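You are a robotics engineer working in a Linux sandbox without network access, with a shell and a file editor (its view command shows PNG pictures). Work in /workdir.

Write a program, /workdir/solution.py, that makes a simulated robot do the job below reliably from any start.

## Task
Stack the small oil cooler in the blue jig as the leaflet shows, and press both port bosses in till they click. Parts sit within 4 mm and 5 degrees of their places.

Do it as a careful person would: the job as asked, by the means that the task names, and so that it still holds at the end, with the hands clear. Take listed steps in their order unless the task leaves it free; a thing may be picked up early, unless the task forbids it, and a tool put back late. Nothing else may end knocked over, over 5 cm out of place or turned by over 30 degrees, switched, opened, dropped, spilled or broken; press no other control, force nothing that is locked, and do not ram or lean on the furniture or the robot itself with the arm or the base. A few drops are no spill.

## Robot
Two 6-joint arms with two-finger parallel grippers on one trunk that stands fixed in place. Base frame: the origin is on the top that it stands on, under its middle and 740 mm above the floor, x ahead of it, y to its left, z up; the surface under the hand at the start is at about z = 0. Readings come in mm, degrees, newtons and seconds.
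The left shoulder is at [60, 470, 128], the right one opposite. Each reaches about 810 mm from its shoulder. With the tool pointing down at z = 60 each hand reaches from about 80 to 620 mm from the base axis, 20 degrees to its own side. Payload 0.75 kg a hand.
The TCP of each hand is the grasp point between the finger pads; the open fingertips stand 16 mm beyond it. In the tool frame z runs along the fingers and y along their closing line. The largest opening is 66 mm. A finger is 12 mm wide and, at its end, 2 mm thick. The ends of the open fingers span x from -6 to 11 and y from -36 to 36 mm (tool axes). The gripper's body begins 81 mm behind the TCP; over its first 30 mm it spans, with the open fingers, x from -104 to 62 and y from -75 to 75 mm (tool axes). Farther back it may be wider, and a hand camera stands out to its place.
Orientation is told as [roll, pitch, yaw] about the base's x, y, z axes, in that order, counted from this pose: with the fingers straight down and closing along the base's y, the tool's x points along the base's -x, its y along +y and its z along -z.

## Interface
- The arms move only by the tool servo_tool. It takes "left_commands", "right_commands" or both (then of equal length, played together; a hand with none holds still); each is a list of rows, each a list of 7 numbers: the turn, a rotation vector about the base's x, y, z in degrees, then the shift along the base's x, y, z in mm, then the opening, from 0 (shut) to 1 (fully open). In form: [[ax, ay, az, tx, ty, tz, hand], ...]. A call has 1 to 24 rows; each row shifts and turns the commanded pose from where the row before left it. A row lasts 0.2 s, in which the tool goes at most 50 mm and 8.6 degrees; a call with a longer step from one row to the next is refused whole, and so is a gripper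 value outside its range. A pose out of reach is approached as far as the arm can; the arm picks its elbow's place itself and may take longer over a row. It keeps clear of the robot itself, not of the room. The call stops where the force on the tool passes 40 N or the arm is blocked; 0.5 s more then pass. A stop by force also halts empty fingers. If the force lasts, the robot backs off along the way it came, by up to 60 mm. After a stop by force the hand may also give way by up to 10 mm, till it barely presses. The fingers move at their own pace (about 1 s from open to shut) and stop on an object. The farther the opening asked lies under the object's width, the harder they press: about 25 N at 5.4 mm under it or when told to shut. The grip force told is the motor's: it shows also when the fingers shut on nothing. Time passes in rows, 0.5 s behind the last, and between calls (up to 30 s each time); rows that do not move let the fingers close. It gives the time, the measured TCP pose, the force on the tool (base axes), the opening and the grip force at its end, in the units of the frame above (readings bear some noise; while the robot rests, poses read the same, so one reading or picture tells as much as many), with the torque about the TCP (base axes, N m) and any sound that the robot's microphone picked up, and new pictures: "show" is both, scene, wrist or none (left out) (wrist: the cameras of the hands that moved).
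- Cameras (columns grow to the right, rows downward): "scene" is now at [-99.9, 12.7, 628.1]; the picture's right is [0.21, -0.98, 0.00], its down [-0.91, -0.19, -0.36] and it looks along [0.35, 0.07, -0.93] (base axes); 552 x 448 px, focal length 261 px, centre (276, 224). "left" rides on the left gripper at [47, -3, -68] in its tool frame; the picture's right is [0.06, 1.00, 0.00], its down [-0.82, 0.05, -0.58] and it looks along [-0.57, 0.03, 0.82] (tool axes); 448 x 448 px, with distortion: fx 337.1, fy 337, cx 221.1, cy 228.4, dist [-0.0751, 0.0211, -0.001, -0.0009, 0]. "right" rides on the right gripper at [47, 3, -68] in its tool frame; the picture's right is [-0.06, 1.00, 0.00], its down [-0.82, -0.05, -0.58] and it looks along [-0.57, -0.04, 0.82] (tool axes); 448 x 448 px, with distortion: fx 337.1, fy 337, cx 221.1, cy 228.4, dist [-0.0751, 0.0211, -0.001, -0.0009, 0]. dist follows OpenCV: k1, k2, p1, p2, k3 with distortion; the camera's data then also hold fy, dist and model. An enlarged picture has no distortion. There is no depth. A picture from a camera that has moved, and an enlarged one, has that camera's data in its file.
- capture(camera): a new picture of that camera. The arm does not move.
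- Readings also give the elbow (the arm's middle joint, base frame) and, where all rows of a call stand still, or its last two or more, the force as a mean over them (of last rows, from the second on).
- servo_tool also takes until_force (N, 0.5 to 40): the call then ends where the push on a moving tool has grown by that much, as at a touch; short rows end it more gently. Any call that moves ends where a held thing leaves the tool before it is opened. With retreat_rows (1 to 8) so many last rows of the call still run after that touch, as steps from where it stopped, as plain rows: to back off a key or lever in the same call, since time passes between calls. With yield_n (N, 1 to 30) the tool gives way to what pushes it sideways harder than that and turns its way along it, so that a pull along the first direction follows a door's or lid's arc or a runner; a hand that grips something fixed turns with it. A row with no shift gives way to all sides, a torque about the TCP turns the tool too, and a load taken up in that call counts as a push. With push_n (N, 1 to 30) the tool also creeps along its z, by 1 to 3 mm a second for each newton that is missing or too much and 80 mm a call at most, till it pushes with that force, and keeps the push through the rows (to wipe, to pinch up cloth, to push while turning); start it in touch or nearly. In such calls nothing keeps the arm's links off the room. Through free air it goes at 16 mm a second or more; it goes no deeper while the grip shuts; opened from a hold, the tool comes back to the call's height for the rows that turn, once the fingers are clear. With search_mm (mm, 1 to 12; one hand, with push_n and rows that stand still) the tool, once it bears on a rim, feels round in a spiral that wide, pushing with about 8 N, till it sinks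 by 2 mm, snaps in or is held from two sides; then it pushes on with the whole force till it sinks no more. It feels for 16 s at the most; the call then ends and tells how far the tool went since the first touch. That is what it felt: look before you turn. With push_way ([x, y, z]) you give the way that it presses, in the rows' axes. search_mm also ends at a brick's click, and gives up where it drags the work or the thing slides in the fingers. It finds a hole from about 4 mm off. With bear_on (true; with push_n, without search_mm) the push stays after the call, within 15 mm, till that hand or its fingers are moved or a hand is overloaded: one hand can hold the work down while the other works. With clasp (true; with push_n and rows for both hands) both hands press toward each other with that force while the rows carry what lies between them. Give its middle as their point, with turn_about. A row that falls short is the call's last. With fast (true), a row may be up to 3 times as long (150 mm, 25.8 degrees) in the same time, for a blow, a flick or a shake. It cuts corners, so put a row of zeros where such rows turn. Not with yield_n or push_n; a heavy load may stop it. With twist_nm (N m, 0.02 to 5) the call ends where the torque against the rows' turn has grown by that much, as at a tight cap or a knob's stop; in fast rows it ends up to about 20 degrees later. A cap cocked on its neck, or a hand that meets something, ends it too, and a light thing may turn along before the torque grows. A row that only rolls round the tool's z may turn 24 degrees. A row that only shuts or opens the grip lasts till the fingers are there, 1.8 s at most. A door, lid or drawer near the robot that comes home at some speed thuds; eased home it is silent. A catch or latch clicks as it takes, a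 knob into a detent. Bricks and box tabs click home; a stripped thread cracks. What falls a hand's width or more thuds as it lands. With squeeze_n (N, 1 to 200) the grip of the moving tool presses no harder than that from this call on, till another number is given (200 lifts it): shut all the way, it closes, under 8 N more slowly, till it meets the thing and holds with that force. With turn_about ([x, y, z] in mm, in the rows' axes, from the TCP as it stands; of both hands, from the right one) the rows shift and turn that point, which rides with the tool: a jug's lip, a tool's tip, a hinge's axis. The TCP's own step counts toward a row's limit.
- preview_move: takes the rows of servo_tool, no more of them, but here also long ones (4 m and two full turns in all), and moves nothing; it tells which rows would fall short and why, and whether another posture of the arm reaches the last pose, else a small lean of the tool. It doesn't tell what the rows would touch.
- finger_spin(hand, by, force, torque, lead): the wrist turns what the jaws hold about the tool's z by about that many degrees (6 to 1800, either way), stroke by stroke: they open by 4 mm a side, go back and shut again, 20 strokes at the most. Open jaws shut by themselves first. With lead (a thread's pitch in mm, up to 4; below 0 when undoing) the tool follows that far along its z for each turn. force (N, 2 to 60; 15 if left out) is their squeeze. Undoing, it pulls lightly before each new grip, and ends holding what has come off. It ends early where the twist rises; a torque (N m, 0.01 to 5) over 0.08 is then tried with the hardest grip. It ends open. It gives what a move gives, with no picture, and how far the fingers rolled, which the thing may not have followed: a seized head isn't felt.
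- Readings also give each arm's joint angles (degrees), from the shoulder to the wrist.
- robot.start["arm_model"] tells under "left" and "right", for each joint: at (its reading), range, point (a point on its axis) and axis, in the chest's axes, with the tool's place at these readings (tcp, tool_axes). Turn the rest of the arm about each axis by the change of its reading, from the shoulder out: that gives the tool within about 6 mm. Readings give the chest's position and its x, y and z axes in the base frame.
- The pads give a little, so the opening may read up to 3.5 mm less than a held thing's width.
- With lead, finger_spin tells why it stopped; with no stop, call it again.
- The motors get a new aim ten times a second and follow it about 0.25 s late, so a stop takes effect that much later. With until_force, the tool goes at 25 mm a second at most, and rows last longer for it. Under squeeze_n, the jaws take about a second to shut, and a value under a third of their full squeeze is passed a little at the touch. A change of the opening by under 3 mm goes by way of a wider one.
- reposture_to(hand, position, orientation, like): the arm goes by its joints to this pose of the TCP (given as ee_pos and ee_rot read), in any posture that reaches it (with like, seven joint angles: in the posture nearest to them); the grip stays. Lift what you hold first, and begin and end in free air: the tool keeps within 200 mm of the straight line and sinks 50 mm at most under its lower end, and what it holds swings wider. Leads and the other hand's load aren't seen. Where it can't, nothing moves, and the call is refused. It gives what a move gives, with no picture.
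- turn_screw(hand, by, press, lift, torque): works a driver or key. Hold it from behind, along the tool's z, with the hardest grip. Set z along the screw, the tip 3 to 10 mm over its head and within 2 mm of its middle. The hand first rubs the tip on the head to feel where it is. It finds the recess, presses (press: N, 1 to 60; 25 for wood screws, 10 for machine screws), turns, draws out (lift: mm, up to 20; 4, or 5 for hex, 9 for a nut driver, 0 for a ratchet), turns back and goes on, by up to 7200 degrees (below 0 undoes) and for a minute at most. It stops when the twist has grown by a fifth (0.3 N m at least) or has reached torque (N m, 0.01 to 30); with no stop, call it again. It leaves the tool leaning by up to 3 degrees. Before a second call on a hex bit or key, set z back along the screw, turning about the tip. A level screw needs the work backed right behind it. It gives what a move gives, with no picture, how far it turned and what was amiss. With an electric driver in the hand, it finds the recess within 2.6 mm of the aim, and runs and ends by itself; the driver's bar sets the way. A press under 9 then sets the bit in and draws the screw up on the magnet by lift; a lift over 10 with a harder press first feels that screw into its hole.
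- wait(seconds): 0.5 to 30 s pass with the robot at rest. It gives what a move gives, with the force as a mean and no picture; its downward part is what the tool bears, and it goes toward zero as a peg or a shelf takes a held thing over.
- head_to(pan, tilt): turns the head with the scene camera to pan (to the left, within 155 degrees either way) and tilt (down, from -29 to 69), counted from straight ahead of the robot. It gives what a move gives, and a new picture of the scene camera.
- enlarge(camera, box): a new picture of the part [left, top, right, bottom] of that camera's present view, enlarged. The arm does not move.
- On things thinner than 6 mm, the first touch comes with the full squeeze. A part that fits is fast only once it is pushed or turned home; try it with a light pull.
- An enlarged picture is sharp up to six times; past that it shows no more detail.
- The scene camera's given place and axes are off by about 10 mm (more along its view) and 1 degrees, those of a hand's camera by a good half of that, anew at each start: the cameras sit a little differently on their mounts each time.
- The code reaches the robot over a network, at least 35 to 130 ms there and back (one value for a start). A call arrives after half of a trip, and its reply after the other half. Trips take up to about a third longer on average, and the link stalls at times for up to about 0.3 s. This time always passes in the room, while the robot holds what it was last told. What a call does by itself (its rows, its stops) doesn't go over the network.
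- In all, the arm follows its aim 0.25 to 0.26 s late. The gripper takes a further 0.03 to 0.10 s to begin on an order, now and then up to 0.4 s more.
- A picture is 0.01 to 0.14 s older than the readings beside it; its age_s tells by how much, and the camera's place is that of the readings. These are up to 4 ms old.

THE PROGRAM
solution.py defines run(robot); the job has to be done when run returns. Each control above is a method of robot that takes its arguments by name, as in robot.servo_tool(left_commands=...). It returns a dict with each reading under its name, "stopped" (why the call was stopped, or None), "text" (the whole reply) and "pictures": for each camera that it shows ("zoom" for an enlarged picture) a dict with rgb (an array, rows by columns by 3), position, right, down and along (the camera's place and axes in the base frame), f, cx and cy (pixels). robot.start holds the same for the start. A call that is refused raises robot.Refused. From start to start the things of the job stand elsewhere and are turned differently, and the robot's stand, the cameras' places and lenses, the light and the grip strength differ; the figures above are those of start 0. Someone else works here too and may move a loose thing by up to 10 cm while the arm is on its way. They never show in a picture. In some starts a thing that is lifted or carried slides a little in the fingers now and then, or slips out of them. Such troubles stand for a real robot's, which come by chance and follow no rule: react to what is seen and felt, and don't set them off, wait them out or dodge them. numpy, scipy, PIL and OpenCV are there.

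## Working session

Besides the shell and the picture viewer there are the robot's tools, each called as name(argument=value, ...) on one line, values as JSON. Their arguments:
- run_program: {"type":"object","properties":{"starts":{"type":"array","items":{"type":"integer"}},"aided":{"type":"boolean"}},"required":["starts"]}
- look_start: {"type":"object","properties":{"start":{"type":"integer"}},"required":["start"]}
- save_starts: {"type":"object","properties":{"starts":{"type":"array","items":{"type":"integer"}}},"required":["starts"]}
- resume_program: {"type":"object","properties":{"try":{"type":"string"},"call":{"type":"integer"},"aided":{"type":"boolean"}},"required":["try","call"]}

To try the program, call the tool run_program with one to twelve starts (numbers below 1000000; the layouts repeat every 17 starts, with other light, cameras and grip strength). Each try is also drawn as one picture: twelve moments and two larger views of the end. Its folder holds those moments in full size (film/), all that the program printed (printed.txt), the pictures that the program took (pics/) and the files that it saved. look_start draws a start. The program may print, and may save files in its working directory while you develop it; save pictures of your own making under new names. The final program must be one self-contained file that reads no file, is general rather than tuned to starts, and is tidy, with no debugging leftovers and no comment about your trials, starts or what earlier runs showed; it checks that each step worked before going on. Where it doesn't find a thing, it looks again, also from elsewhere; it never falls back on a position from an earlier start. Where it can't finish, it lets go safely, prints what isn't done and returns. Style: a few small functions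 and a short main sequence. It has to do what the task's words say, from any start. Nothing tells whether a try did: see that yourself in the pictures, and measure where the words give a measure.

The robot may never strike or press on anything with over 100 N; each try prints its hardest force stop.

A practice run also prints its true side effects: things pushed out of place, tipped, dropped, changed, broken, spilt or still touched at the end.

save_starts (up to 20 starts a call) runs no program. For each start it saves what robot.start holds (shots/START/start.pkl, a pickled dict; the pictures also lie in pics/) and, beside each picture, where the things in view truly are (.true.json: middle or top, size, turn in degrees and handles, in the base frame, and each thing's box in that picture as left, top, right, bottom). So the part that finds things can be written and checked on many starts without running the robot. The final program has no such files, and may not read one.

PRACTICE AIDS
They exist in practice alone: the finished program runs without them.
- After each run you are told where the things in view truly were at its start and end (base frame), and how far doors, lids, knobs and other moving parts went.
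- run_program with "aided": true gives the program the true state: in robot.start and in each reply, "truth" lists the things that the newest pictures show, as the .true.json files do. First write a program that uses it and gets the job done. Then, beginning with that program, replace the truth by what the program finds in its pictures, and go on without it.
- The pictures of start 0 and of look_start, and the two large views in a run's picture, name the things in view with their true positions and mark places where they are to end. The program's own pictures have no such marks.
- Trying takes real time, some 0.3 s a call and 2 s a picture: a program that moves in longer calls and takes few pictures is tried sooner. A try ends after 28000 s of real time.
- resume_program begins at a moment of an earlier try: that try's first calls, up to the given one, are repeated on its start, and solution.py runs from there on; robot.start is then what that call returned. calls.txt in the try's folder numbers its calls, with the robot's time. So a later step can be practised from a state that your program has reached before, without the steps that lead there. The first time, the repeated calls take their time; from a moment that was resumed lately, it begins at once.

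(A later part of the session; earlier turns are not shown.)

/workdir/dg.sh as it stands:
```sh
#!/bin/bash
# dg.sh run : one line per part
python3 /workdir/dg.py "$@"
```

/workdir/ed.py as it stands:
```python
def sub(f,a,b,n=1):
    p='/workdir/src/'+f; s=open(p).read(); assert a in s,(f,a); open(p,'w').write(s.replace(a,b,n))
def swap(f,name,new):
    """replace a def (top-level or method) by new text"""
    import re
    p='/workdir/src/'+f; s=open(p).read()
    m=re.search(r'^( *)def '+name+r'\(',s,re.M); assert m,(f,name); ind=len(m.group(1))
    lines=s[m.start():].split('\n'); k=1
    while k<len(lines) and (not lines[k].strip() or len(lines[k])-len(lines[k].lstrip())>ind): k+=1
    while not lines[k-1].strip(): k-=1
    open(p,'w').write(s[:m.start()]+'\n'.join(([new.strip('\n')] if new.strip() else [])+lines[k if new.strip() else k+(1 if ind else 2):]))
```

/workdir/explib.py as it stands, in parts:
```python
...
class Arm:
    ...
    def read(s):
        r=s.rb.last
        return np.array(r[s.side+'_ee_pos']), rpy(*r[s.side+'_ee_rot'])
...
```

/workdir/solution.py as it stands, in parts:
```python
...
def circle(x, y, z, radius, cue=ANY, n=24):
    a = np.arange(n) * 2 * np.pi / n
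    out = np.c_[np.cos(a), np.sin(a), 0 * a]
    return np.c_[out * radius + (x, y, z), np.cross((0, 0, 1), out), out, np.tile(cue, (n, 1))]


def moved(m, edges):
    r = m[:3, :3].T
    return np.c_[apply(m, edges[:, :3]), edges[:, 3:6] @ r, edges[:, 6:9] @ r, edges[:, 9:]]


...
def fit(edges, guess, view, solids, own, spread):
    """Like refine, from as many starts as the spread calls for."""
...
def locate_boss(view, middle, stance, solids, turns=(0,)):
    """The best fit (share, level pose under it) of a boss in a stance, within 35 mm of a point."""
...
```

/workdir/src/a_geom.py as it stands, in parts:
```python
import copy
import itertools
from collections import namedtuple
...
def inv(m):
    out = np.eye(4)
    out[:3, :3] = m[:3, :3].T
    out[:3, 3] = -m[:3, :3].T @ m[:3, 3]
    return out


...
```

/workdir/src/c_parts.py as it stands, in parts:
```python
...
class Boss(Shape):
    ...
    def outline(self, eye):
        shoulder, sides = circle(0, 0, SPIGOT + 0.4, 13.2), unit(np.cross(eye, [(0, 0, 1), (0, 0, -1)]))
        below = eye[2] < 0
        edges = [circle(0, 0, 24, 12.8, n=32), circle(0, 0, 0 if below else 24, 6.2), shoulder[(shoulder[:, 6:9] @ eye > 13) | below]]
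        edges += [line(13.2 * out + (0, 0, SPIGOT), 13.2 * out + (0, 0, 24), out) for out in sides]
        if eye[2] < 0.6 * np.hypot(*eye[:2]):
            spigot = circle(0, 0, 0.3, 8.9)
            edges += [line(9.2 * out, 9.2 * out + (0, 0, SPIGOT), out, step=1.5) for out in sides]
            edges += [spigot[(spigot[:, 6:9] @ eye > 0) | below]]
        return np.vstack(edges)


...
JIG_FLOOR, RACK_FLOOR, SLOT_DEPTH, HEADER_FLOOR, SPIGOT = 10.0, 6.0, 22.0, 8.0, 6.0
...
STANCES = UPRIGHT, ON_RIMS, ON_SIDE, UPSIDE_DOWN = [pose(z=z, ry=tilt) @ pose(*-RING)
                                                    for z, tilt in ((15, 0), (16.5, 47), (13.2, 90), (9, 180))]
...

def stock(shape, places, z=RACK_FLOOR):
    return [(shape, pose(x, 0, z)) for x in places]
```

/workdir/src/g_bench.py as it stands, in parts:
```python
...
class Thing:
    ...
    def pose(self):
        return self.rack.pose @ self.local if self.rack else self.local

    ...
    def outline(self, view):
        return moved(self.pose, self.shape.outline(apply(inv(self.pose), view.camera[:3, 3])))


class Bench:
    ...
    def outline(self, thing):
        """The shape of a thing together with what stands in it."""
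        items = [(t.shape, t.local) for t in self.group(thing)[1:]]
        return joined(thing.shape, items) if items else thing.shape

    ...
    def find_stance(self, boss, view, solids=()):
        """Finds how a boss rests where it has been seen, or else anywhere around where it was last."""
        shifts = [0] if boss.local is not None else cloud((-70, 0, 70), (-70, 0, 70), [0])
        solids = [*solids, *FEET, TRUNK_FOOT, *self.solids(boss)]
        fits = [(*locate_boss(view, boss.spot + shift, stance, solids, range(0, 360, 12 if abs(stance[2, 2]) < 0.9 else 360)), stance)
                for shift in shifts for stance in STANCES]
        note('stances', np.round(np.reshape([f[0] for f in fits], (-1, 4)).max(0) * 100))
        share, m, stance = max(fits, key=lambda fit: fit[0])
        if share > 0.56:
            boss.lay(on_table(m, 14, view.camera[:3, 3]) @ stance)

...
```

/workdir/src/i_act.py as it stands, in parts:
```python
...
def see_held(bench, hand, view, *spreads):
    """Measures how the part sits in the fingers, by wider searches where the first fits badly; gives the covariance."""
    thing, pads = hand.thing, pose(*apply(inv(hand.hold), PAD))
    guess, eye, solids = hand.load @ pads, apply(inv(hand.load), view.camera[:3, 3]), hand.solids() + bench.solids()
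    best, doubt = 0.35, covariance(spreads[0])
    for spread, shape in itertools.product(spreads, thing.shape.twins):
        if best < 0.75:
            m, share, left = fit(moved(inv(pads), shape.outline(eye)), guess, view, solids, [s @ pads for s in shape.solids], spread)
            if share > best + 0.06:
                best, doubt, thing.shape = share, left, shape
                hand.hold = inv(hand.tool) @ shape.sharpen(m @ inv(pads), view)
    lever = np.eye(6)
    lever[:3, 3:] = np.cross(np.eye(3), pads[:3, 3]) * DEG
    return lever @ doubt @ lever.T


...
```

```bash
cd /workdir && cp -r src src_old9 && cat > tmp/e.py <<'E'
from ed import *
sub('c_parts.py','''

def stock(shape, places, z=RACK_FLOOR):
    return [(shape, pose(x, 0, z)) for x in places]
''','')
sub('a_geom.py','import copy\n','''"""Stacks the small oil cooler in the blue jig, in the leaflet's order, and presses both port bosses in.

Every part is a wire model that is fitted to the edges in the cameras' pictures. The head camera tells where things
stand; each hand's camera then ties that arm's readings to the part that it takes and to the seat that it fills.
"""
import copy
''')
sub('c_parts.py','''        edges = [circle(0, 0, 24, 12.8, n=32), circle(0, 0, 0 if below else 24, 6.2), shoulder[(shoulder[:, 6:9] @ eye > 13) | below]]
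''','''        edges = [circle(0, 0, 24, 12.8, n=32), circle(0, 0, 0 if below else 24, 6.2),
                 shoulder[(shoulder[:, 6:9] @ eye > 13) | below]]
''')
sub('g_bench.py','''        fits = [(*locate_boss(view, boss.spot + shift, stance, solids, range(0, 360, 12 if abs(stance[2, 2]) < 0.9 else 360)), stance)
                for shift in shifts for stance in STANCES]
''','''        turns = [range(0, 360, 12 if abs(stance[2, 2]) < 0.9 else 360) for stance in STANCES]
        fits = [(*locate_boss(view, boss.spot + shift, stance, solids, its_turns), stance)
                for shift in shifts for stance, its_turns in zip(STANCES, turns)]
''')
sub('i_act.py','''            m, share, left = fit(moved(inv(pads), shape.outline(eye)), guess, view, solids, [s @ pads for s in shape.solids], spread)
''','''            edges, own = moved(inv(pads), shape.outline(eye)), [s @ pads for s in shape.solids]
            m, share, left = fit(edges, guess, view, solids, own, spread)
''')
E
PYTHONPATH=. python3 tmp/e.py && tail -5 src/c_parts.py && head -3 src/d_arm.py && python3 build.py x_dbg && python3 -c "import ast;ast.parse(open('solution.py').read())"
```

```text
def joined(base, items):
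    """A shape with further (shape, pose) standing in it."""
    size = np.r_[base.size[:2], max([base.size[2]] + [m[2, 3] + shape.size[2] for shape, m in items])]
    return Shape(size, [base.edges] + [moved(m, shape.edges) for shape, m in items],
                 base.solids + [s @ inv(m) for shape, m in items for s in shape.solids], base.turns)


# ---------------------------------------------------------------- an arm with soft, sticky joints
```

run_program(starts=[82,83,84,85,86,87,88,89,90,91,92,93])

```text
start 82: the program ran to its end; ended at 1090 s after 738 calls; force stops 0; side effects: none; picture: runs/042_start82/film.png
truly, at the start (base frame, mm): lower tank middle [119.0, 310.0, 15.0], turned 74.0 degrees; flat tube middle [306.0, 195.0, 64.0], turned -91.0 degrees; flat tube middle [305.0, 165.0, 64.0], turned -91.0 degrees; flat tube middle [304.0, 135.0, 64.0], turned -91.0 degrees; flat tube middle [304.0, 105.0, 64.0], turned -91.0 degrees; flat tube middle [303.0, 75.0, 64.0], turned -91.0 degrees; flat tube middle [302.0, 45.0, 64.0], turned -91.0 degrees; side plate middle [307.0, 223.0, 64.0], turned -91.0 degrees; side plate middle [301.0, 13.0, 64.0], turned -91.0 degrees; fin strip middle [245.0, -290.0, 46.0], turned -90.0 degrees; fin strip middle [245.0, -320.0, 46.0], turned -90.0 degrees; fin strip middle [245.0, -350.0, 46.0], turned -90.0 degrees; fin strip middle [245.0, -380.0, 46.0], turned -90.0 degrees; fin strip middle [245.0, -410.0, 46.0], turned -90.0 degrees; fin strip middle [245.0, -440.0, 46.0], turned -90.0 degrees; fin strip middle [245.0, -470.0, 46.0], turned -90.0 degrees
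truly, at the end (base frame, mm): lower tank middle [169.0, -99.0, 25.0], turned -90.0 degrees; flat tube middle [169.0, -128.0, 76.0], turned -90.0 degrees; flat tube middle [169.0, -109.0, 76.0], turned -90.0 degrees; flat tube middle [169.0, -52.0, 76.0], turned -90.0 degrees; flat tube middle [170.0, -71.0, 76.0], turned -90.0 degrees; flat tube middle [169.0, -90.0, 76.0], turned -90.0 degrees; flat tube middle [170.0, -147.0, 76.0], turned 90.0 degrees; side plate middle [169.0, -35.0, 76.0], turned -90.0 degrees; side plate middle [169.0, -164.0, 76.0], turned 90.0 degrees; fin strip middle [169.0, -118.0, 80.0], turned -90.0 degrees; fin strip middle [169.0, -138.0, 80.0], turned -90.0 degrees; fin strip middle [170.0, -157.0, 80.0], turned 90.0 degrees; fin strip middle [169.0, -99.0, 80.0], turned -90.0 degrees; fin strip middle [168.0, -80.0, 80.0], turned -90.0 degrees; fin strip middle [170.0, -61.0, 80.0], turned -90.0 degrees; fin strip middle [169.0, -42.0, 80.0], turned -90.0 degrees
The cooler is stacked, and both bosses have clicked in.

start 83: the program ran to its end; ended at 1081 s after 713 calls; force stops 0; side effects: none; picture: runs/042_start83/film.png
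truly, at the start (base frame, mm): lower tank middle [93.0, 170.0, 15.0], turned -146.0 degrees; flat tube middle [301.0, 382.0, 64.0], turned -86.0 degrees; flat tube middle [303.0, 352.0, 64.0], turned -86.0 degrees; flat tube middle [305.0, 322.0, 64.0], turned -86.0 degrees; flat tube middle [307.0, 292.0, 64.0], turned -86.0 degrees; flat tube middle [309.0, 262.0, 64.0], turned -86.0 degrees; flat tube middle [311.0, 232.0, 64.0], turned -86.0 degrees; side plate middle [299.0, 409.0, 64.0], turned -86.0 degrees; side plate middle [313.0, 200.0, 64.0], turned -86.0 degrees; fin strip middle [267.0, -176.0, 46.0], turned -77.0 degrees; fin strip middle [274.0, -206.0, 46.0], turned -77.0 degrees; fin strip middle [280.0, -235.0, 46.0], turned -77.0 degrees; fin strip middle [287.0, -264.0, 46.0], turned -77.0 degrees; fin strip middle [293.0, -293.0, 46.0], turned -77.0 degrees; fin strip middle [300.0, -323.0, 46.0], turned -77.0 degrees; fin strip middle [306.0, -352.0, 46.0], turned -77.0 degrees
truly, at the end (base frame, mm): lower tank middle [170.0, 0.0, 25.0], turned -90.0 degrees; flat tube middle [170.0, 47.0, 76.0], turned -90.0 degrees; flat tube middle [170.0, 28.0, 76.0], turned -90.0 degrees; flat tube middle [170.0, 9.0, 76.0], turned -90.0 degrees; flat tube middle [170.0, -10.0, 76.0], turned -90.0 degrees; flat tube middle [169.0, -29.0, 76.0], turned -90.0 degrees; flat tube middle [169.0, -48.0, 76.0], turned -90.0 degrees; side plate middle [169.0, -65.0, 76.0], turned -90.0 degrees; fin strip middle [170.0, 57.0, 80.0], turned 90.0 degrees; fin strip middle [169.0, 37.0, 80.0], turned -90.0 degrees; fin strip middle [169.0, 19.0, 80.0], turned -90.0 degrees; fin strip middle [168.0, -1.0, 80.0], turned -90.0 degrees; fin strip middle [167.0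, -19.0, 80.0], turned -90.0 degrees; fin strip middle [169.0, -38.0, 80.0], turned -90.0 degrees; fin strip middle [168.0, -57.0, 80.0], turned -90.0 degrees; header plate middle [170.0, 0.0, 127.0], turned 90.0 degrees
The cooler is stacked, and both bosses have clicked in.

start 84: the program ran to its end; ended at 1048 s after 722 calls; force stops 0; side effects: none; picture: runs/042_start84/film.png
truly, at the start (base frame, mm): lower tank middle [77.0, 314.0, 15.0], turned -45.0 degrees; flat tube middle [237.0, 316.0, 64.0], turned -95.0 degrees; flat tube middle [234.0, 286.0, 64.0], turned -95.0 degrees; flat tube middle [231.0, 256.0, 64.0], turned -95.0 degrees; flat tube middle [229.0, 226.0, 64.0], turned -95.0 degrees; flat tube middle [226.0, 196.0, 64.0], turned -95.0 degrees; flat tube middle [223.0, 166.0, 64.0], turned -95.0 degrees; side plate middle [239.0, 344.0, 64.0], turned -95.0 degrees; side plate middle [220.0, 134.0, 64.0], turned -95.0 degrees; fin strip middle [304.0, -136.0, 46.0], turned -106.0 degrees; fin strip middle [295.0, -165.0, 46.0], turned -106.0 degrees; fin strip middle [287.0, -194.0, 46.0], turned -106.0 degrees; fin strip middle [278.0, -223.0, 46.0], turned -106.0 degrees; fin strip middle [270.0, -251.0, 46.0], turned -106.0 degrees; fin strip middle [261.0, -280.0, 46.0], turned -106.0 degrees; fin strip middle [253.0, -309.0, 46.0], turned -106.0 degrees
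truly, at the end (base frame, mm): lower tank middle [170.0, -50.0, 25.0], turned 90.0 degrees; flat tube middle [170.0, -78.0, 76.0], turned -90.0 degrees; flat tube middle [170.0, -59.0, 76.0], turned -90.0 degrees; flat tube middle [170.0, -2.0, 76.0], turned -90.0 degrees; flat tube middle [170.0, -21.0, 76.0], turned -90.0 degrees; flat tube middle [170.0, -40.0, 76.0], turned -90.0 degrees; flat tube middle [170.0, -97.0, 76.0], turned -90.0 degrees; side plate middle [170.0, 15.0, 76.0], turned -90.0 degrees; side plate middle [170.0, -114.0, 76.0], turned -90.0 degrees; fin strip middle [171.0, 8.0, 80.0], turned -90.0 degrees; fin strip middle [169.0, -12.0, 80.0], turned -89.0 degrees; fin strip middle [170.0, -31.0, 80.0], turned -90.0 degrees; fin strip middle [170.0, -50.0, 80.0], turned -90.0 degrees; fin strip middle [169.0, -69.0, 80.0], turned -90.0 degrees; fin strip middle [170.0, -88.0, 80.0], turned -90.0 degrees; fin strip middle [169.0, -107.0, 80.0], turned -90.0 degrees
The cooler is stacked, and both bosses have clicked in.

start 85: the program ran to its end; ended at 1040 s after 768 calls; force stops 0; side effects: none; picture: runs/042_start85/film.png
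truly, at the start (base frame, mm): lower tank middle [97.0, 307.0, 15.0], turned 78.0 degrees; flat tube middle [250.0, 270.0, 64.0], turned -75.0 degrees; flat tube middle [258.0, 241.0, 64.0], turned -75.0 degrees; flat tube middle [266.0, 212.0, 64.0], turned -75.0 degrees; flat tube middle [274.0, 183.0, 64.0], turned -75.0 degrees; flat tube middle [281.0, 154.0, 64.0], turned -75.0 degrees; flat tube middle [289.0, 125.0, 64.0], turned -75.0 degrees; side plate middle [243.0, 297.0, 64.0], turned -75.0 degrees; side plate middle [297.0, 94.0, 64.0], turned -75.0 degrees; fin strip middle [293.0, -88.0, 46.0], turned -90.0 degrees; fin strip middle [293.0, -118.0, 46.0], turned -90.0 degrees; fin strip middle [293.0, -148.0, 46.0], turned -90.0 degrees; fin strip middle [293.0, -178.0, 46.0], turned -90.0 degrees; fin strip middle [293.0, -208.0, 46.0], turned -90.0 degrees; fin strip middle [293.0, -238.0, 46.0], turned -90.0 degrees; fin strip middle [293.0, -268.0, 46.0], turned -90.0 degrees
truly, at the end (base frame, mm): lower tank middle [170.0, 1.0, 25.0], turned 90.0 degrees; flat tube middle [169.0, 29.0, 76.0], turned -90.0 degrees; flat tube middle [170.0, 10.0, 76.0], turned -90.0 degrees; flat tube middle [169.0, -9.0, 76.0], turned -90.0 degrees; flat tube middle [170.0, -28.0, 76.0], turned -90.0 degrees; flat tube middle [170.0, -47.0, 76.0], turned -90.0 degrees; side plate middle [169.0, -64.0, 76.0], turned -90.0 degrees; fin strip middle [170.0, 58.0, 80.0], turned -90.0 degrees; fin strip middle [169.0, 39.0, 80.0], turned -90.0 degrees; fin strip middle [171.0, 20.0, 80.0], turned -90.0 degrees; fin strip middle [169.0, 1.0, 80.0], turned -90.0 degrees; fin strip middle [169.0, -18.0, 80.0], turned -90.0 degrees; fin strip middle [169.0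, -37.0, 80.0], turned -90.0 degrees; fin strip middle [169.0, -57.0, 80.0], turned -90.0 degrees; header plate middle [169.0, 1.0, 127.0], turned 90.0 degrees; upper tank middle [169.0, 1.0, 144.0], turned -90.0 degrees
The cooler is stacked, and both bosses have clicked in.

start 86: the program ran to its end; ended at 1047 s after 718 calls; force stops 0; side effects: none; picture: runs/042_start86/film.png
truly, at the start (base frame, mm): lower tank middle [185.0, 330.0, 15.0], turned 83.0 degrees; flat tube middle [315.0, 312.0, 64.0], turned -97.0 degrees; flat tube middle [311.0, 282.0, 64.0], turned -97.0 degrees; flat tube middle [308.0, 252.0, 64.0], turned -97.0 degrees; flat tube middle [304.0, 223.0, 64.0], turned -97.0 degrees; flat tube middle [301.0, 193.0, 64.0], turned -97.0 degrees; flat tube middle [298.0, 163.0, 64.0], turned -97.0 degrees; side plate middle [318.0, 340.0, 64.0], turned -97.0 degrees; side plate middle [294.0, 131.0, 64.0], turned -97.0 degrees; fin strip middle [312.0, -209.0, 46.0], turned -92.0 degrees; fin strip middle [311.0, -239.0, 46.0], turned -92.0 degrees; fin strip middle [310.0, -269.0, 46.0], turned -92.0 degrees; fin strip middle [308.0, -299.0, 46.0], turned -92.0 degrees; fin strip middle [307.0, -329.0, 46.0], turned -92.0 degrees; fin strip middle [306.0, -359.0, 46.0], turned -92.0 degrees; fin strip middle [305.0, -389.0, 46.0], turned -92.0 degrees
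truly, at the end (base frame, mm): lower tank middle [170.0, 0.0, 25.0], turned 90.0 degrees; flat tube middle [170.0, 28.0, 76.0], turned -90.0 degrees; flat tube middle [170.0, 9.0, 76.0], turned -90.0 degrees; flat tube middle [170.0, -10.0, 76.0], turned -90.0 degrees; flat tube middle [170.0, -29.0, 76.0], turned -90.0 degrees; flat tube middle [169.0, -48.0, 76.0], turned -90.0 degrees; side plate middle [170.0, -65.0, 76.0], turned -90.0 degrees; fin strip middle [169.0, 38.0, 80.0], turned -90.0 degrees; fin strip middle [168.0, 19.0, 80.0], turned -90.0 degrees; fin strip middle [167.0, 0.0, 80.0], turned -90.0 degrees; fin strip middle [169.0, -20.0, 80.0], turned -90.0 degrees; fin strip middle [169.0, -39.0, 80.0], turned -90.0 degrees; fin strip middle [169.0, -57.0, 80.0], turned -90.0 degrees; fin strip middle [170.0, 57.0, 80.0], turned -90.0 degrees; header plate middle [169.0, 0.0, 127.0], turned 91.0 degrees; upper tank middle [169.0, 0.0, 144.0], turned 91.0 degrees
The cooler is stacked, and both bosses have clicked in.

start 87: the program ran to its end; ended at 1175 s after 850 calls; force stops 0; side effects: none; picture: runs/042_start87/film.png
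truly, at the start (base frame, mm): lower tank middle [13.0, 155.0, 15.0], turned 177.0 degrees; flat tube middle [160.0, 310.0, 64.0], turned -90.0 degrees; flat tube middle [160.0, 280.0, 64.0], turned -90.0 degrees; flat tube middle [160.0, 250.0, 64.0], turned -90.0 degrees; flat tube middle [160.0, 220.0, 64.0], turned -90.0 degrees; flat tube middle [161.0, 190.0, 64.0], turned -90.0 degrees; flat tube middle [161.0, 160.0, 64.0], turned -90.0 degrees; side plate middle [160.0, 338.0, 64.0], turned -90.0 degrees; side plate middle [161.0, 128.0, 64.0], turned -90.0 degrees; fin strip middle [215.0, -284.0, 46.0], turned -93.0 degrees; fin strip middle [214.0, -314.0, 46.0], turned -93.0 degrees; fin strip middle [212.0, -344.0, 46.0], turned -93.0 degrees; fin strip middle [210.0, -374.0, 46.0], turned -93.0 degrees; fin strip middle [209.0, -404.0, 46.0], turned -93.0 degrees; fin strip middle [207.0, -434.0, 46.0], turned -93.0 degrees; fin strip middle [206.0, -464.0, 46.0], turned -93.0 degrees
truly, at the end (base frame, mm): lower tank middle [120.0, -50.0, 25.0], turned -90.0 degrees; flat tube middle [120.0, -2.0, 76.0], turned -90.0 degrees; flat tube middle [120.0, -21.0, 76.0], turned -90.0 degrees; flat tube middle [120.0, -40.0, 76.0], turned -90.0 degrees; flat tube middle [120.0, -59.0, 76.0], turned -90.0 degrees; flat tube middle [120.0, -78.0, 76.0], turned -90.0 degrees; flat tube middle [120.0, -97.0, 76.0], turned -90.0 degrees; side plate middle [120.0, 15.0, 76.0], turned -90.0 degrees; side plate middle [120.0, -114.0, 76.0], turned -90.0 degrees; fin strip middle [120.0, 8.0, 80.0], turned -90.0 degrees; fin strip middle [116.0, -11.0, 80.0], turned -90.0 degrees; fin strip middle [120.0, -31.0, 80.0], turned -90.0 degrees; fin strip middle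 [120.0, -50.0, 80.0], turned -90.0 degrees; fin strip middle [120.0, -69.0, 80.0], turned 90.0 degrees; fin strip middle [120.0, -88.0, 80.0], turned 90.0 degrees; fin strip middle [119.0, -106.0, 80.0], turned 90.0 degrees
The cooler is stacked, and both bosses have clicked in.

start 88: the program ran to its end; ended at 1075 s after 748 calls; force stops 0; side effects: none; picture: runs/042_start88/film.png
truly, at the start (base frame, mm): lower tank middle [56.0, 172.0, 15.0], turned -119.0 degrees; flat tube middle [260.0, 310.0, 64.0], turned -81.0 degrees; flat tube middle [265.0, 280.0, 64.0], turned -81.0 degrees; flat tube middle [270.0, 250.0, 64.0], turned -81.0 degrees; flat tube middle [275.0, 221.0, 64.0], turned -81.0 degrees; flat tube middle [279.0, 191.0, 64.0], turned -81.0 degrees; flat tube middle [284.0, 161.0, 64.0], turned -81.0 degrees; side plate middle [256.0, 337.0, 64.0], turned -81.0 degrees; side plate middle [289.0, 130.0, 64.0], turned -81.0 degrees; fin strip middle [248.0, -191.0, 46.0], turned -88.0 degrees; fin strip middle [249.0, -221.0, 46.0], turned -88.0 degrees; fin strip middle [250.0, -251.0, 46.0], turned -88.0 degrees; fin strip middle [251.0, -281.0, 46.0], turned -88.0 degrees; fin strip middle [253.0, -311.0, 46.0], turned -88.0 degrees; fin strip middle [254.0, -341.0, 46.0], turned -88.0 degrees; fin strip middle [255.0, -371.0, 46.0], turned -88.0 degrees
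truly, at the end (base frame, mm): lower tank middle [170.0, 0.0, 25.0], turned -90.0 degrees; flat tube middle [170.0, 47.0, 76.0], turned -90.0 degrees; flat tube middle [170.0, 28.0, 76.0], turned -90.0 degrees; flat tube middle [170.0, 9.0, 76.0], turned -90.0 degrees; flat tube middle [170.0, -10.0, 76.0], turned -90.0 degrees; flat tube middle [170.0, -29.0, 76.0], turned -90.0 degrees; flat tube middle [170.0, -48.0, 76.0], turned -90.0 degrees; side plate middle [170.0, -65.0, 76.0], turned -90.0 degrees; fin strip middle [171.0, 57.0, 80.0], turned 90.0 degrees; fin strip middle [170.0, 38.0, 80.0], turned -90.0 degrees; fin strip middle [171.0, 19.0, 80.0], turned -90.0 degrees; fin strip middle [170.0, -1.0, 80.0], turned -90.0 degrees; fin strip middle [170.0, -19.0, 80.0], turned -90.0 degrees; fin strip middle [169.0, -38.0, 80.0], turned -90.0 degrees; fin strip middle [170.0, -57.0, 80.0], turned -90.0 degrees; header plate middle [169.0, -1.0, 127.0], turned 90.0 degrees
The cooler is stacked, and both bosses have clicked in.

start 89: the program ran to its end; ended at 1168 s after 810 calls; force stops 0; side effects: none; picture: runs/042_start89/film.png
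truly, at the start (base frame, mm): lower tank middle [47.0, 275.0, 15.0], turned -92.0 degrees; flat tube middle [214.0, 340.0, 64.0], turned -93.0 degrees; flat tube middle [212.0, 310.0, 64.0], turned -93.0 degrees; flat tube middle [211.0, 280.0, 64.0], turned -93.0 degrees; flat tube middle [209.0, 250.0, 64.0], turned -93.0 degrees; flat tube middle [208.0, 220.0, 64.0], turned -93.0 degrees; flat tube middle [206.0, 190.0, 64.0], turned -93.0 degrees; side plate middle [215.0, 368.0, 64.0], turned -93.0 degrees; side plate middle [205.0, 158.0, 64.0], turned -93.0 degrees; fin strip middle [179.0, -243.0, 46.0], turned -78.0 degrees; fin strip middle [185.0, -272.0, 46.0], turned -78.0 degrees; fin strip middle [191.0, -301.0, 46.0], turned -78.0 degrees; fin strip middle [198.0, -331.0, 46.0], turned -78.0 degrees; fin strip middle [204.0, -360.0, 46.0], turned -78.0 degrees; fin strip middle [210.0, -389.0, 46.0], turned -78.0 degrees; fin strip middle [217.0, -419.0, 46.0], turned -78.0 degrees
truly, at the end (base frame, mm): lower tank middle [120.0, -49.0, 25.0], turned -90.0 degrees; flat tube middle [120.0, -78.0, 76.0], turned -90.0 degrees; flat tube middle [120.0, -59.0, 76.0], turned -90.0 degrees; flat tube middle [120.0, -2.0, 76.0], turned -90.0 degrees; flat tube middle [120.0, -21.0, 76.0], turned -90.0 degrees; flat tube middle [120.0, -40.0, 76.0], turned -90.0 degrees; flat tube middle [120.0, -97.0, 76.0], turned -90.0 degrees; side plate middle [120.0, 15.0, 76.0], turned 90.0 degrees; side plate middle [120.0, -114.0, 76.0], turned -90.0 degrees; fin strip middle [120.0, 8.0, 80.0], turned -90.0 degrees; fin strip middle [120.0, -11.0, 80.0], turned -90.0 degrees; fin strip middle [119.0, -30.0, 80.0], turned -90.0 degrees; fin strip middle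 [119.0, -49.0, 80.0], turned -90.0 degrees; fin strip middle [120.0, -68.0, 80.0], turned 90.0 degrees; fin strip middle [119.0, -106.0, 80.0], turned -90.0 degrees; fin strip middle [117.0, -87.0, 80.0], turned 90.0 degrees
The cooler is stacked, and both bosses have clicked in.

start 90: the program ran to its end; ended at 1095 s after 742 calls; force stops 0; side effects: none; picture: runs/042_start90/film.png
truly, at the start (base frame, mm): lower tank middle [19.0, 176.0, 15.0], turned -94.0 degrees; flat tube middle [246.0, 346.0, 64.0], turned -90.0 degrees; flat tube middle [245.0, 316.0, 64.0], turned -90.0 degrees; flat tube middle [245.0, 286.0, 64.0], turned -90.0 degrees; flat tube middle [245.0, 256.0, 64.0], turned -90.0 degrees; flat tube middle [245.0, 226.0, 64.0], turned -90.0 degrees; flat tube middle [245.0, 196.0, 64.0], turned -90.0 degrees; side plate middle [246.0, 374.0, 64.0], turned -90.0 degrees; side plate middle [245.0, 164.0, 64.0], turned -90.0 degrees; fin strip middle [244.0, -212.0, 46.0], turned -70.0 degrees; fin strip middle [254.0, -240.0, 46.0], turned -70.0 degrees; fin strip middle [264.0, -268.0, 46.0], turned -70.0 degrees; fin strip middle [275.0, -296.0, 46.0], turned -70.0 degrees; fin strip middle [285.0, -324.0, 46.0], turned -70.0 degrees; fin strip middle [296.0, -352.0, 46.0], turned -70.0 degrees; fin strip middle [306.0, -381.0, 46.0], turned -70.0 degrees
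truly, at the end (base frame, mm): lower tank middle [170.0, -1.0, 25.0], turned -90.0 degrees; flat tube middle [170.0, 47.0, 76.0], turned -90.0 degrees; flat tube middle [170.0, 28.0, 76.0], turned -90.0 degrees; flat tube middle [171.0, 9.0, 76.0], turned -90.0 degrees; flat tube middle [170.0, -10.0, 76.0], turned -90.0 degrees; flat tube middle [171.0, -29.0, 76.0], turned -90.0 degrees; flat tube middle [171.0, -48.0, 76.0], turned -90.0 degrees; side plate middle [170.0, -65.0, 76.0], turned -90.0 degrees; fin strip middle [169.0, 37.0, 80.0], turned -90.0 degrees; fin strip middle [170.0, 18.0, 80.0], turned -90.0 degrees; fin strip middle [169.0, -1.0, 80.0], turned -90.0 degrees; fin strip middle [170.0, -20.0, 80.0], turned -90.0 degrees; fin strip middle [169.0, -38.0, 80.0], turned -90.0 degrees; fin strip middle [170.0, -57.0, 80.0], turned -90.0 degrees; fin strip middle [172.0, 57.0, 80.0], turned -90.0 degrees; header plate middle [170.0, -1.0, 127.0], turned -90.0 degrees
The cooler is stacked, and both bosses have clicked in.

start 91: the program ran to its end; ended at 1093 s after 725 calls; force stops 0; side effects: none; picture: runs/042_start91/film.png
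truly, at the start (base frame, mm): lower tank middle [85.0, 286.0, 15.0], turned -84.0 degrees; flat tube middle [249.0, 332.0, 64.0], turned -103.0 degrees; flat tube middle [243.0, 303.0, 64.0], turned -103.0 degrees; flat tube middle [236.0, 274.0, 64.0], turned -103.0 degrees; flat tube middle [229.0, 244.0, 64.0], turned -103.0 degrees; flat tube middle [223.0, 215.0, 64.0], turned -103.0 degrees; flat tube middle [216.0, 186.0, 64.0], turned -103.0 degrees; side plate middle [255.0, 359.0, 64.0], turned -103.0 degrees; side plate middle [209.0, 155.0, 64.0], turned -103.0 degrees; fin strip middle [227.0, -201.0, 46.0], turned -98.0 degrees; fin strip middle [223.0, -230.0, 46.0], turned -98.0 degrees; fin strip middle [219.0, -260.0, 46.0], turned -98.0 degrees; fin strip middle [215.0, -290.0, 46.0], turned -98.0 degrees; fin strip middle [211.0, -320.0, 46.0], turned -98.0 degrees; fin strip middle [207.0, -349.0, 46.0], turned -98.0 degrees; fin strip middle [203.0, -379.0, 46.0], turned -98.0 degrees
truly, at the end (base frame, mm): lower tank middle [120.0, -51.0, 25.0], turned -90.0 degrees; flat tube middle [120.0, -79.0, 76.0], turned -90.0 degrees; flat tube middle [120.0, -60.0, 76.0], turned -90.0 degrees; flat tube middle [120.0, -3.0, 76.0], turned -90.0 degrees; flat tube middle [120.0, -22.0, 76.0], turned -90.0 degrees; flat tube middle [120.0, -41.0, 76.0], turned -90.0 degrees; flat tube middle [120.0, -98.0, 76.0], turned -90.0 degrees; side plate middle [120.0, 14.0, 76.0], turned -90.0 degrees; side plate middle [120.0, -115.0, 76.0], turned -90.0 degrees; fin strip middle [121.0, 6.0, 80.0], turned -90.0 degrees; fin strip middle [120.0, -12.0, 80.0], turned -90.0 degrees; fin strip middle [120.0, -31.0, 80.0], turned -90.0 degrees; fin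 strip middle [121.0, -50.0, 80.0], turned -90.0 degrees; fin strip middle [120.0, -69.0, 80.0], turned -90.0 degrees; fin strip middle [120.0, -89.0, 80.0], turned -90.0 degrees; fin strip middle [121.0, -108.0, 80.0], turned -90.0 degrees
The cooler is stacked, and both bosses have clicked in.

start 92: the program ran to its end; ended at 1116 s after 753 calls; force stops 0; side effects: none; picture: runs/042_start92/film.png
truly, at the start (base frame, mm): lower tank middle [16.0, 249.0, 15.0], turned -105.0 degrees; flat tube middle [241.0, 416.0, 64.0], turned -85.0 degrees; flat tube middle [244.0, 386.0, 64.0], turned -85.0 degrees; flat tube middle [247.0, 356.0, 64.0], turned -85.0 degrees; flat tube middle [250.0, 326.0, 64.0], turned -85.0 degrees; flat tube middle [252.0, 296.0, 64.0], turned -85.0 degrees; flat tube middle [255.0, 266.0, 64.0], turned -85.0 degrees; side plate middle [239.0, 442.0, 64.0], turned -85.0 degrees; side plate middle [258.0, 235.0, 64.0], turned -85.0 degrees; fin strip middle [299.0, -74.0, 46.0], turned -98.0 degrees; fin strip middle [294.0, -103.0, 46.0], turned -98.0 degrees; fin strip middle [290.0, -133.0, 46.0], turned -98.0 degrees; fin strip middle [286.0, -163.0, 46.0], turned -98.0 degrees; fin strip middle [282.0, -192.0, 46.0], turned -98.0 degrees; fin strip middle [277.0, -222.0, 46.0], turned -98.0 degrees; fin strip middle [273.0, -252.0, 46.0], turned -98.0 degrees
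truly, at the end (base frame, mm): lower tank middle [169.0, 50.0, 25.0], turned -90.0 degrees; flat tube middle [169.0, 78.0, 76.0], turned -90.0 degrees; flat tube middle [169.0, 59.0, 76.0], turned -90.0 degrees; flat tube middle [169.0, 40.0, 76.0], turned -90.0 degrees; flat tube middle [169.0, 21.0, 76.0], turned -90.0 degrees; flat tube middle [169.0, 2.0, 76.0], turned -90.0 degrees; side plate middle [169.0, -15.0, 76.0], turned -90.0 degrees; fin strip middle [169.0, 106.0, 80.0], turned -90.0 degrees; fin strip middle [169.0, 69.0, 80.0], turned -90.0 degrees; fin strip middle [169.0, 50.0, 80.0], turned -90.0 degrees; fin strip middle [169.0, 31.0, 80.0], turned -90.0 degrees; fin strip middle [169.0, 12.0, 80.0], turned -90.0 degrees; fin strip middle [170.0, -7.0, 80.0], turned -90.0 degrees; fin strip middle [169.0, 88.0, 80.0], turned 90.0 degrees; header plate middle [169.0, 50.0, 127.0], turned 90.0 degrees; upper tank middle [169.0, 50.0, 144.0], turned -90.0 degrees
The cooler is stacked, and both bosses have clicked in.

start 93: the program ran to its end; ended at 1116 s after 752 calls; force stops 1, the hardest at 43 N; side effects: none; picture: runs/042_start93/film.png
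truly, at the start (base frame, mm): lower tank middle [82.0, 213.0, 15.0], turned -21.0 degrees; flat tube middle [304.0, 291.0, 64.0], turned -92.0 degrees; flat tube middle [303.0, 261.0, 64.0], turned -92.0 degrees; flat tube middle [302.0, 231.0, 64.0], turned -92.0 degrees; flat tube middle [301.0, 202.0, 64.0], turned -92.0 degrees; flat tube middle [299.0, 172.0, 64.0], turned -92.0 degrees; flat tube middle [298.0, 142.0, 64.0], turned -92.0 degrees; side plate middle [305.0, 319.0, 64.0], turned -92.0 degrees; side plate middle [297.0, 110.0, 64.0], turned -92.0 degrees; fin strip middle [317.0, -162.0, 46.0], turned -93.0 degrees; fin strip middle [316.0, -192.0, 46.0], turned -93.0 degrees; fin strip middle [314.0, -222.0, 46.0], turned -93.0 degrees; fin strip middle [313.0, -252.0, 46.0], turned -93.0 degrees; fin strip middle [311.0, -282.0, 46.0], turned -93.0 degrees; fin strip middle [310.0, -312.0, 46.0], turned -93.0 degrees; fin strip middle [308.0, -342.0, 46.0], turned -93.0 degrees
truly, at the end (base frame, mm): lower tank middle [170.0, 0.0, 25.0], turned -90.0 degrees; flat tube middle [170.0, 47.0, 76.0], turned -90.0 degrees; flat tube middle [170.0, 28.0, 76.0], turned -90.0 degrees; flat tube middle [170.0, 9.0, 76.0], turned -90.0 degrees; flat tube middle [170.0, -10.0, 76.0], turned -90.0 degrees; flat tube middle [170.0, -29.0, 76.0], turned -90.0 degrees; flat tube middle [170.0, -48.0, 76.0], turned -90.0 degrees; side plate middle [170.0, 66.0, 76.0], turned -90.0 degrees; side plate middle [308.0, -356.0, 28.0], turned -93.0 degrees; fin strip middle [169.0, 56.0, 80.0], turned 90.0 degrees; fin strip middle [170.0, 37.0, 80.0], turned -90.0 degrees; fin strip middle [170.0, 18.0, 80.0], turned -90.0 degrees; fin strip middle [170.0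, 0.0, 80.0], turned -90.0 degrees; fin strip middle [171.0, -20.0, 80.0], turned -90.0 degrees; fin strip middle [170.0, -38.0, 80.0], turned -90.0 degrees; fin strip middle [374.0, -342.0, 32.0], turned -87.0 degrees
Not finished: the fingers missed the fin strip 1. Not in place: header plate, upper tank, boss 1, boss 2, fin strip 1.
```

```bash
cd /workdir && ./dg.sh 042 | cut -c1-460
```

```text
042_start82 lowerL10 tube1R-20 tube6L30 tube5L30 tube2L30 tube3L20 tube4L20 side1R20 side2L10x2 fin1R10x2 fin2R10 fin3R10 fin4R10 fin7R-10 fin6R-20 fin5R-20 headerR-20 upperR0 boss1R10 snap boss2L10 snap 731 ALL DONE 738 cpu 136
042_start83 lowerL0 tube1L0 tube2L10 tube3L10 tube4L0 tube5L0 tube6L0 side1L20 side2L0 fin7R-10 fin6R10 fin5R10 fin4R0 fin3R0 fin2R0x2 fin1R0 headerR0 upperR-10 boss2L10 snap boss1L0 snap 706 ALL DONE 713 cpu 138
042_start84 lowerL10 tube1L10 tube6L20 tube5L20 tube2L10 tube3L10 tube4L10 side1R40 side2L0 fin7R10 fin6R0 fin5R0 fin4R0 fin3R0 fin2R0 fin1R0 headerR0 upperR0 boss1R30 
   !!626 trouble the right hand gets no view of the boss 1 
   635 recovered [array([ 14.8, 179.5,  -0. ]), array([354.2, 295.6,  -0.1])] boss2L20 snap boss1L0 snap 715 ALL DONE 722 cpu 143
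042_start85 lowerL-10 tube1L10 tube2L10 tube3L10 tube4L0 tube5L0 tube6L0 side1L20 side2L0 fin7L30x2 fin6R10 fin5R10 fin4R10 fin3R0 fin2R0 fin1R0 headerR0 upperR0 boss1L10 snap boss2L-10 snap 761 ALL DONE 768 cpu 137
042_start86 lowerL-10 tube1L10 tube2L10 tube3L10 tube4L0 tube5L0 tube6L0 side1L20 side2L0 fin1R-20 fin7R10<1.00 -1.9 0.4> fin6R10<1.00 -1.9 1.5> fin5R10<1.00 -1.7 2.3> fin4R0<1.00 -2.2 0.6> fin3R0x2 fin2R0 headerR0<1.00 -1.8 0.1> upperR-10 boss1L10 snap boss2L-10 snap 711 ALL DONE 718 cpu 131
042_start87 lowerL0 tube1L10 tube2L20 tube3L20 tube4L10 tube5L10 tube6L0<1.00 -1.7 -0.0> side1R30 side2L0 fin7R10x2 fin6R0<1.00 0.2 3.3> fin5R0 fin4R0 fin3R10 fin2R30 fin1R20 headerR-10 upperR-10 boss2R20 snap boss1L0 snap 843 ALL DONE 850 cpu 132
042_start88 lowerL0 tube1L10 tube2L10 tube3L10 tube4L0 tube5L0 tube6L0 side1L20 side2L0 fin7R-10 fin6R10 fin5R10 fin4R0 fin3R0 fin2R0 fin1R0 headerR0 upperR10 boss1L-10 snap boss2L-10 snap 741 ALL DONE 748 cpu 130
042_start89 lowerL0 tube1L10x2 tube6L20 tube5L20 tube2L10 tube3L10x2 tube4L10 side1L30 side2L10 fin7R10x3 fin6R0 fin5R0 fin4R0 fin3R10 fin1R0<1.00 1.8 2.2> fin2R0 headerR-10 upperR10 boss2L20 snap boss1L0 snap 803 ALL DONE 810 cpu 127
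042_start90 lowerL0 tube1L10 tube2L10 tube3L10 tube4L0 tube5L0 tube6L0 side1L20 side2L0 fin1R-20 fin7R10 fin6R10x2 fin5R10 fin4R0 fin3R0 fin2R0 headerR0 
   !!577 trouble the right hand does not see the header plate where it was 
   586 recovered [array([ 163.8, -267.3,   93.2]), array([  34.3, -276.7,   56. ]), array([ 91. , 146.6,  -0.4]), array([263. ,  60. ,  -0.1])] headerR-10x2 upperR20 boss1L10 snap boss2L-10 snap 735 ALL DONE 742 cpu 140
042_start91 lowerL-10 tube1L10 tube6L20 tube5L20 tube2L10x2 tube3L10 tube4L10 side1R40 side2L0 fin7R10 fin6R0 fin5R0 fin4R0 fin3R10 fin2R0 fin1R0 headerR0 upperR0 boss2R0 snap boss1L0 snap 718 ALL DONE 725 cpu 134
042_start92 asideRboss2-10 lowerL10 tube1L0<1.00 1.7 -0.2> tube2L0 tube3L0 tube4L0 tube5L0 tube6L0 side1L10 side2L0 fin7L30 fin1R-20 fin6R20 fin5R20 fin4R10 fin3R10 fin2R0x2 headerR10 
   !!592 trouble the right hand does not see the header plate where it was 
   602 recovered [array([ 152.6, -258.9,   83.3]), array([  31.6, -165.2,  122.5]), array([324. , 141.6,   0.1]), array([ 128.7, -127. ,    0. ])] headerR0 upperR10 boss2R0 snap boss1L0 snap 746 ALL DONE 753 cpu 150
042_start93 asideLboss2-20 lowerL-10 tube1L10 tube2L10 tube3L10 tube4L0 tube5L0 tube6L0 side1L20 side2L0 fin7R-10 fin6R10 fin5R10<1.00 -2.0 0.3> fin4R0 fin3R0 fin2R0 fin1R0x3 
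   !!644 stopped in row 5 (right hand): the force on the tool passed its limit at 43 N (the readings are from after the 
   !!644 trouble the right arm did not get there: stopped in row 5 (right hand): the force on the tool passed its limit 
   675 recovered [array([ 164.3, -254.1,  122.4]), array([  31.3, -205.7,   92.1]), array([150.1, 303.1,   0.1]), array([ 55. , 127.4,   2.1])] fin1R10 
   !!690 trouble the fingers missed the fin strip 1 
   699 recovered [array([ 164.3, -254.1,  122.4]), array([  31.3, -205.7,   92.1]), array([150.1, 303.1,   0.1]), array([ 55. , 127.4,   2. ])] fin1R-10 
   !!708 trouble the fingers missed the fin strip 1 
   717 recovered [array([ 164.3, -254.1,  122.4]), array([  31.3, -205.7,   92.1]), array([150.1, 303.1,   0.1]), array([ 55. , 127.4,   2. ])] fin1R20 
   !!727 trouble the fingers missed the fin strip 1 
   736 recovered [array([ 164.3, -254.1,  122.4]), array([  31.3, -205.7,   92.1]), array([150.1, 303.1,   0.1]), array([ 55.1, 127.4,   2. ])] fin1R-20 
   !!745 trouble the fingers missed the fin strip 1 752 cpu 145
```

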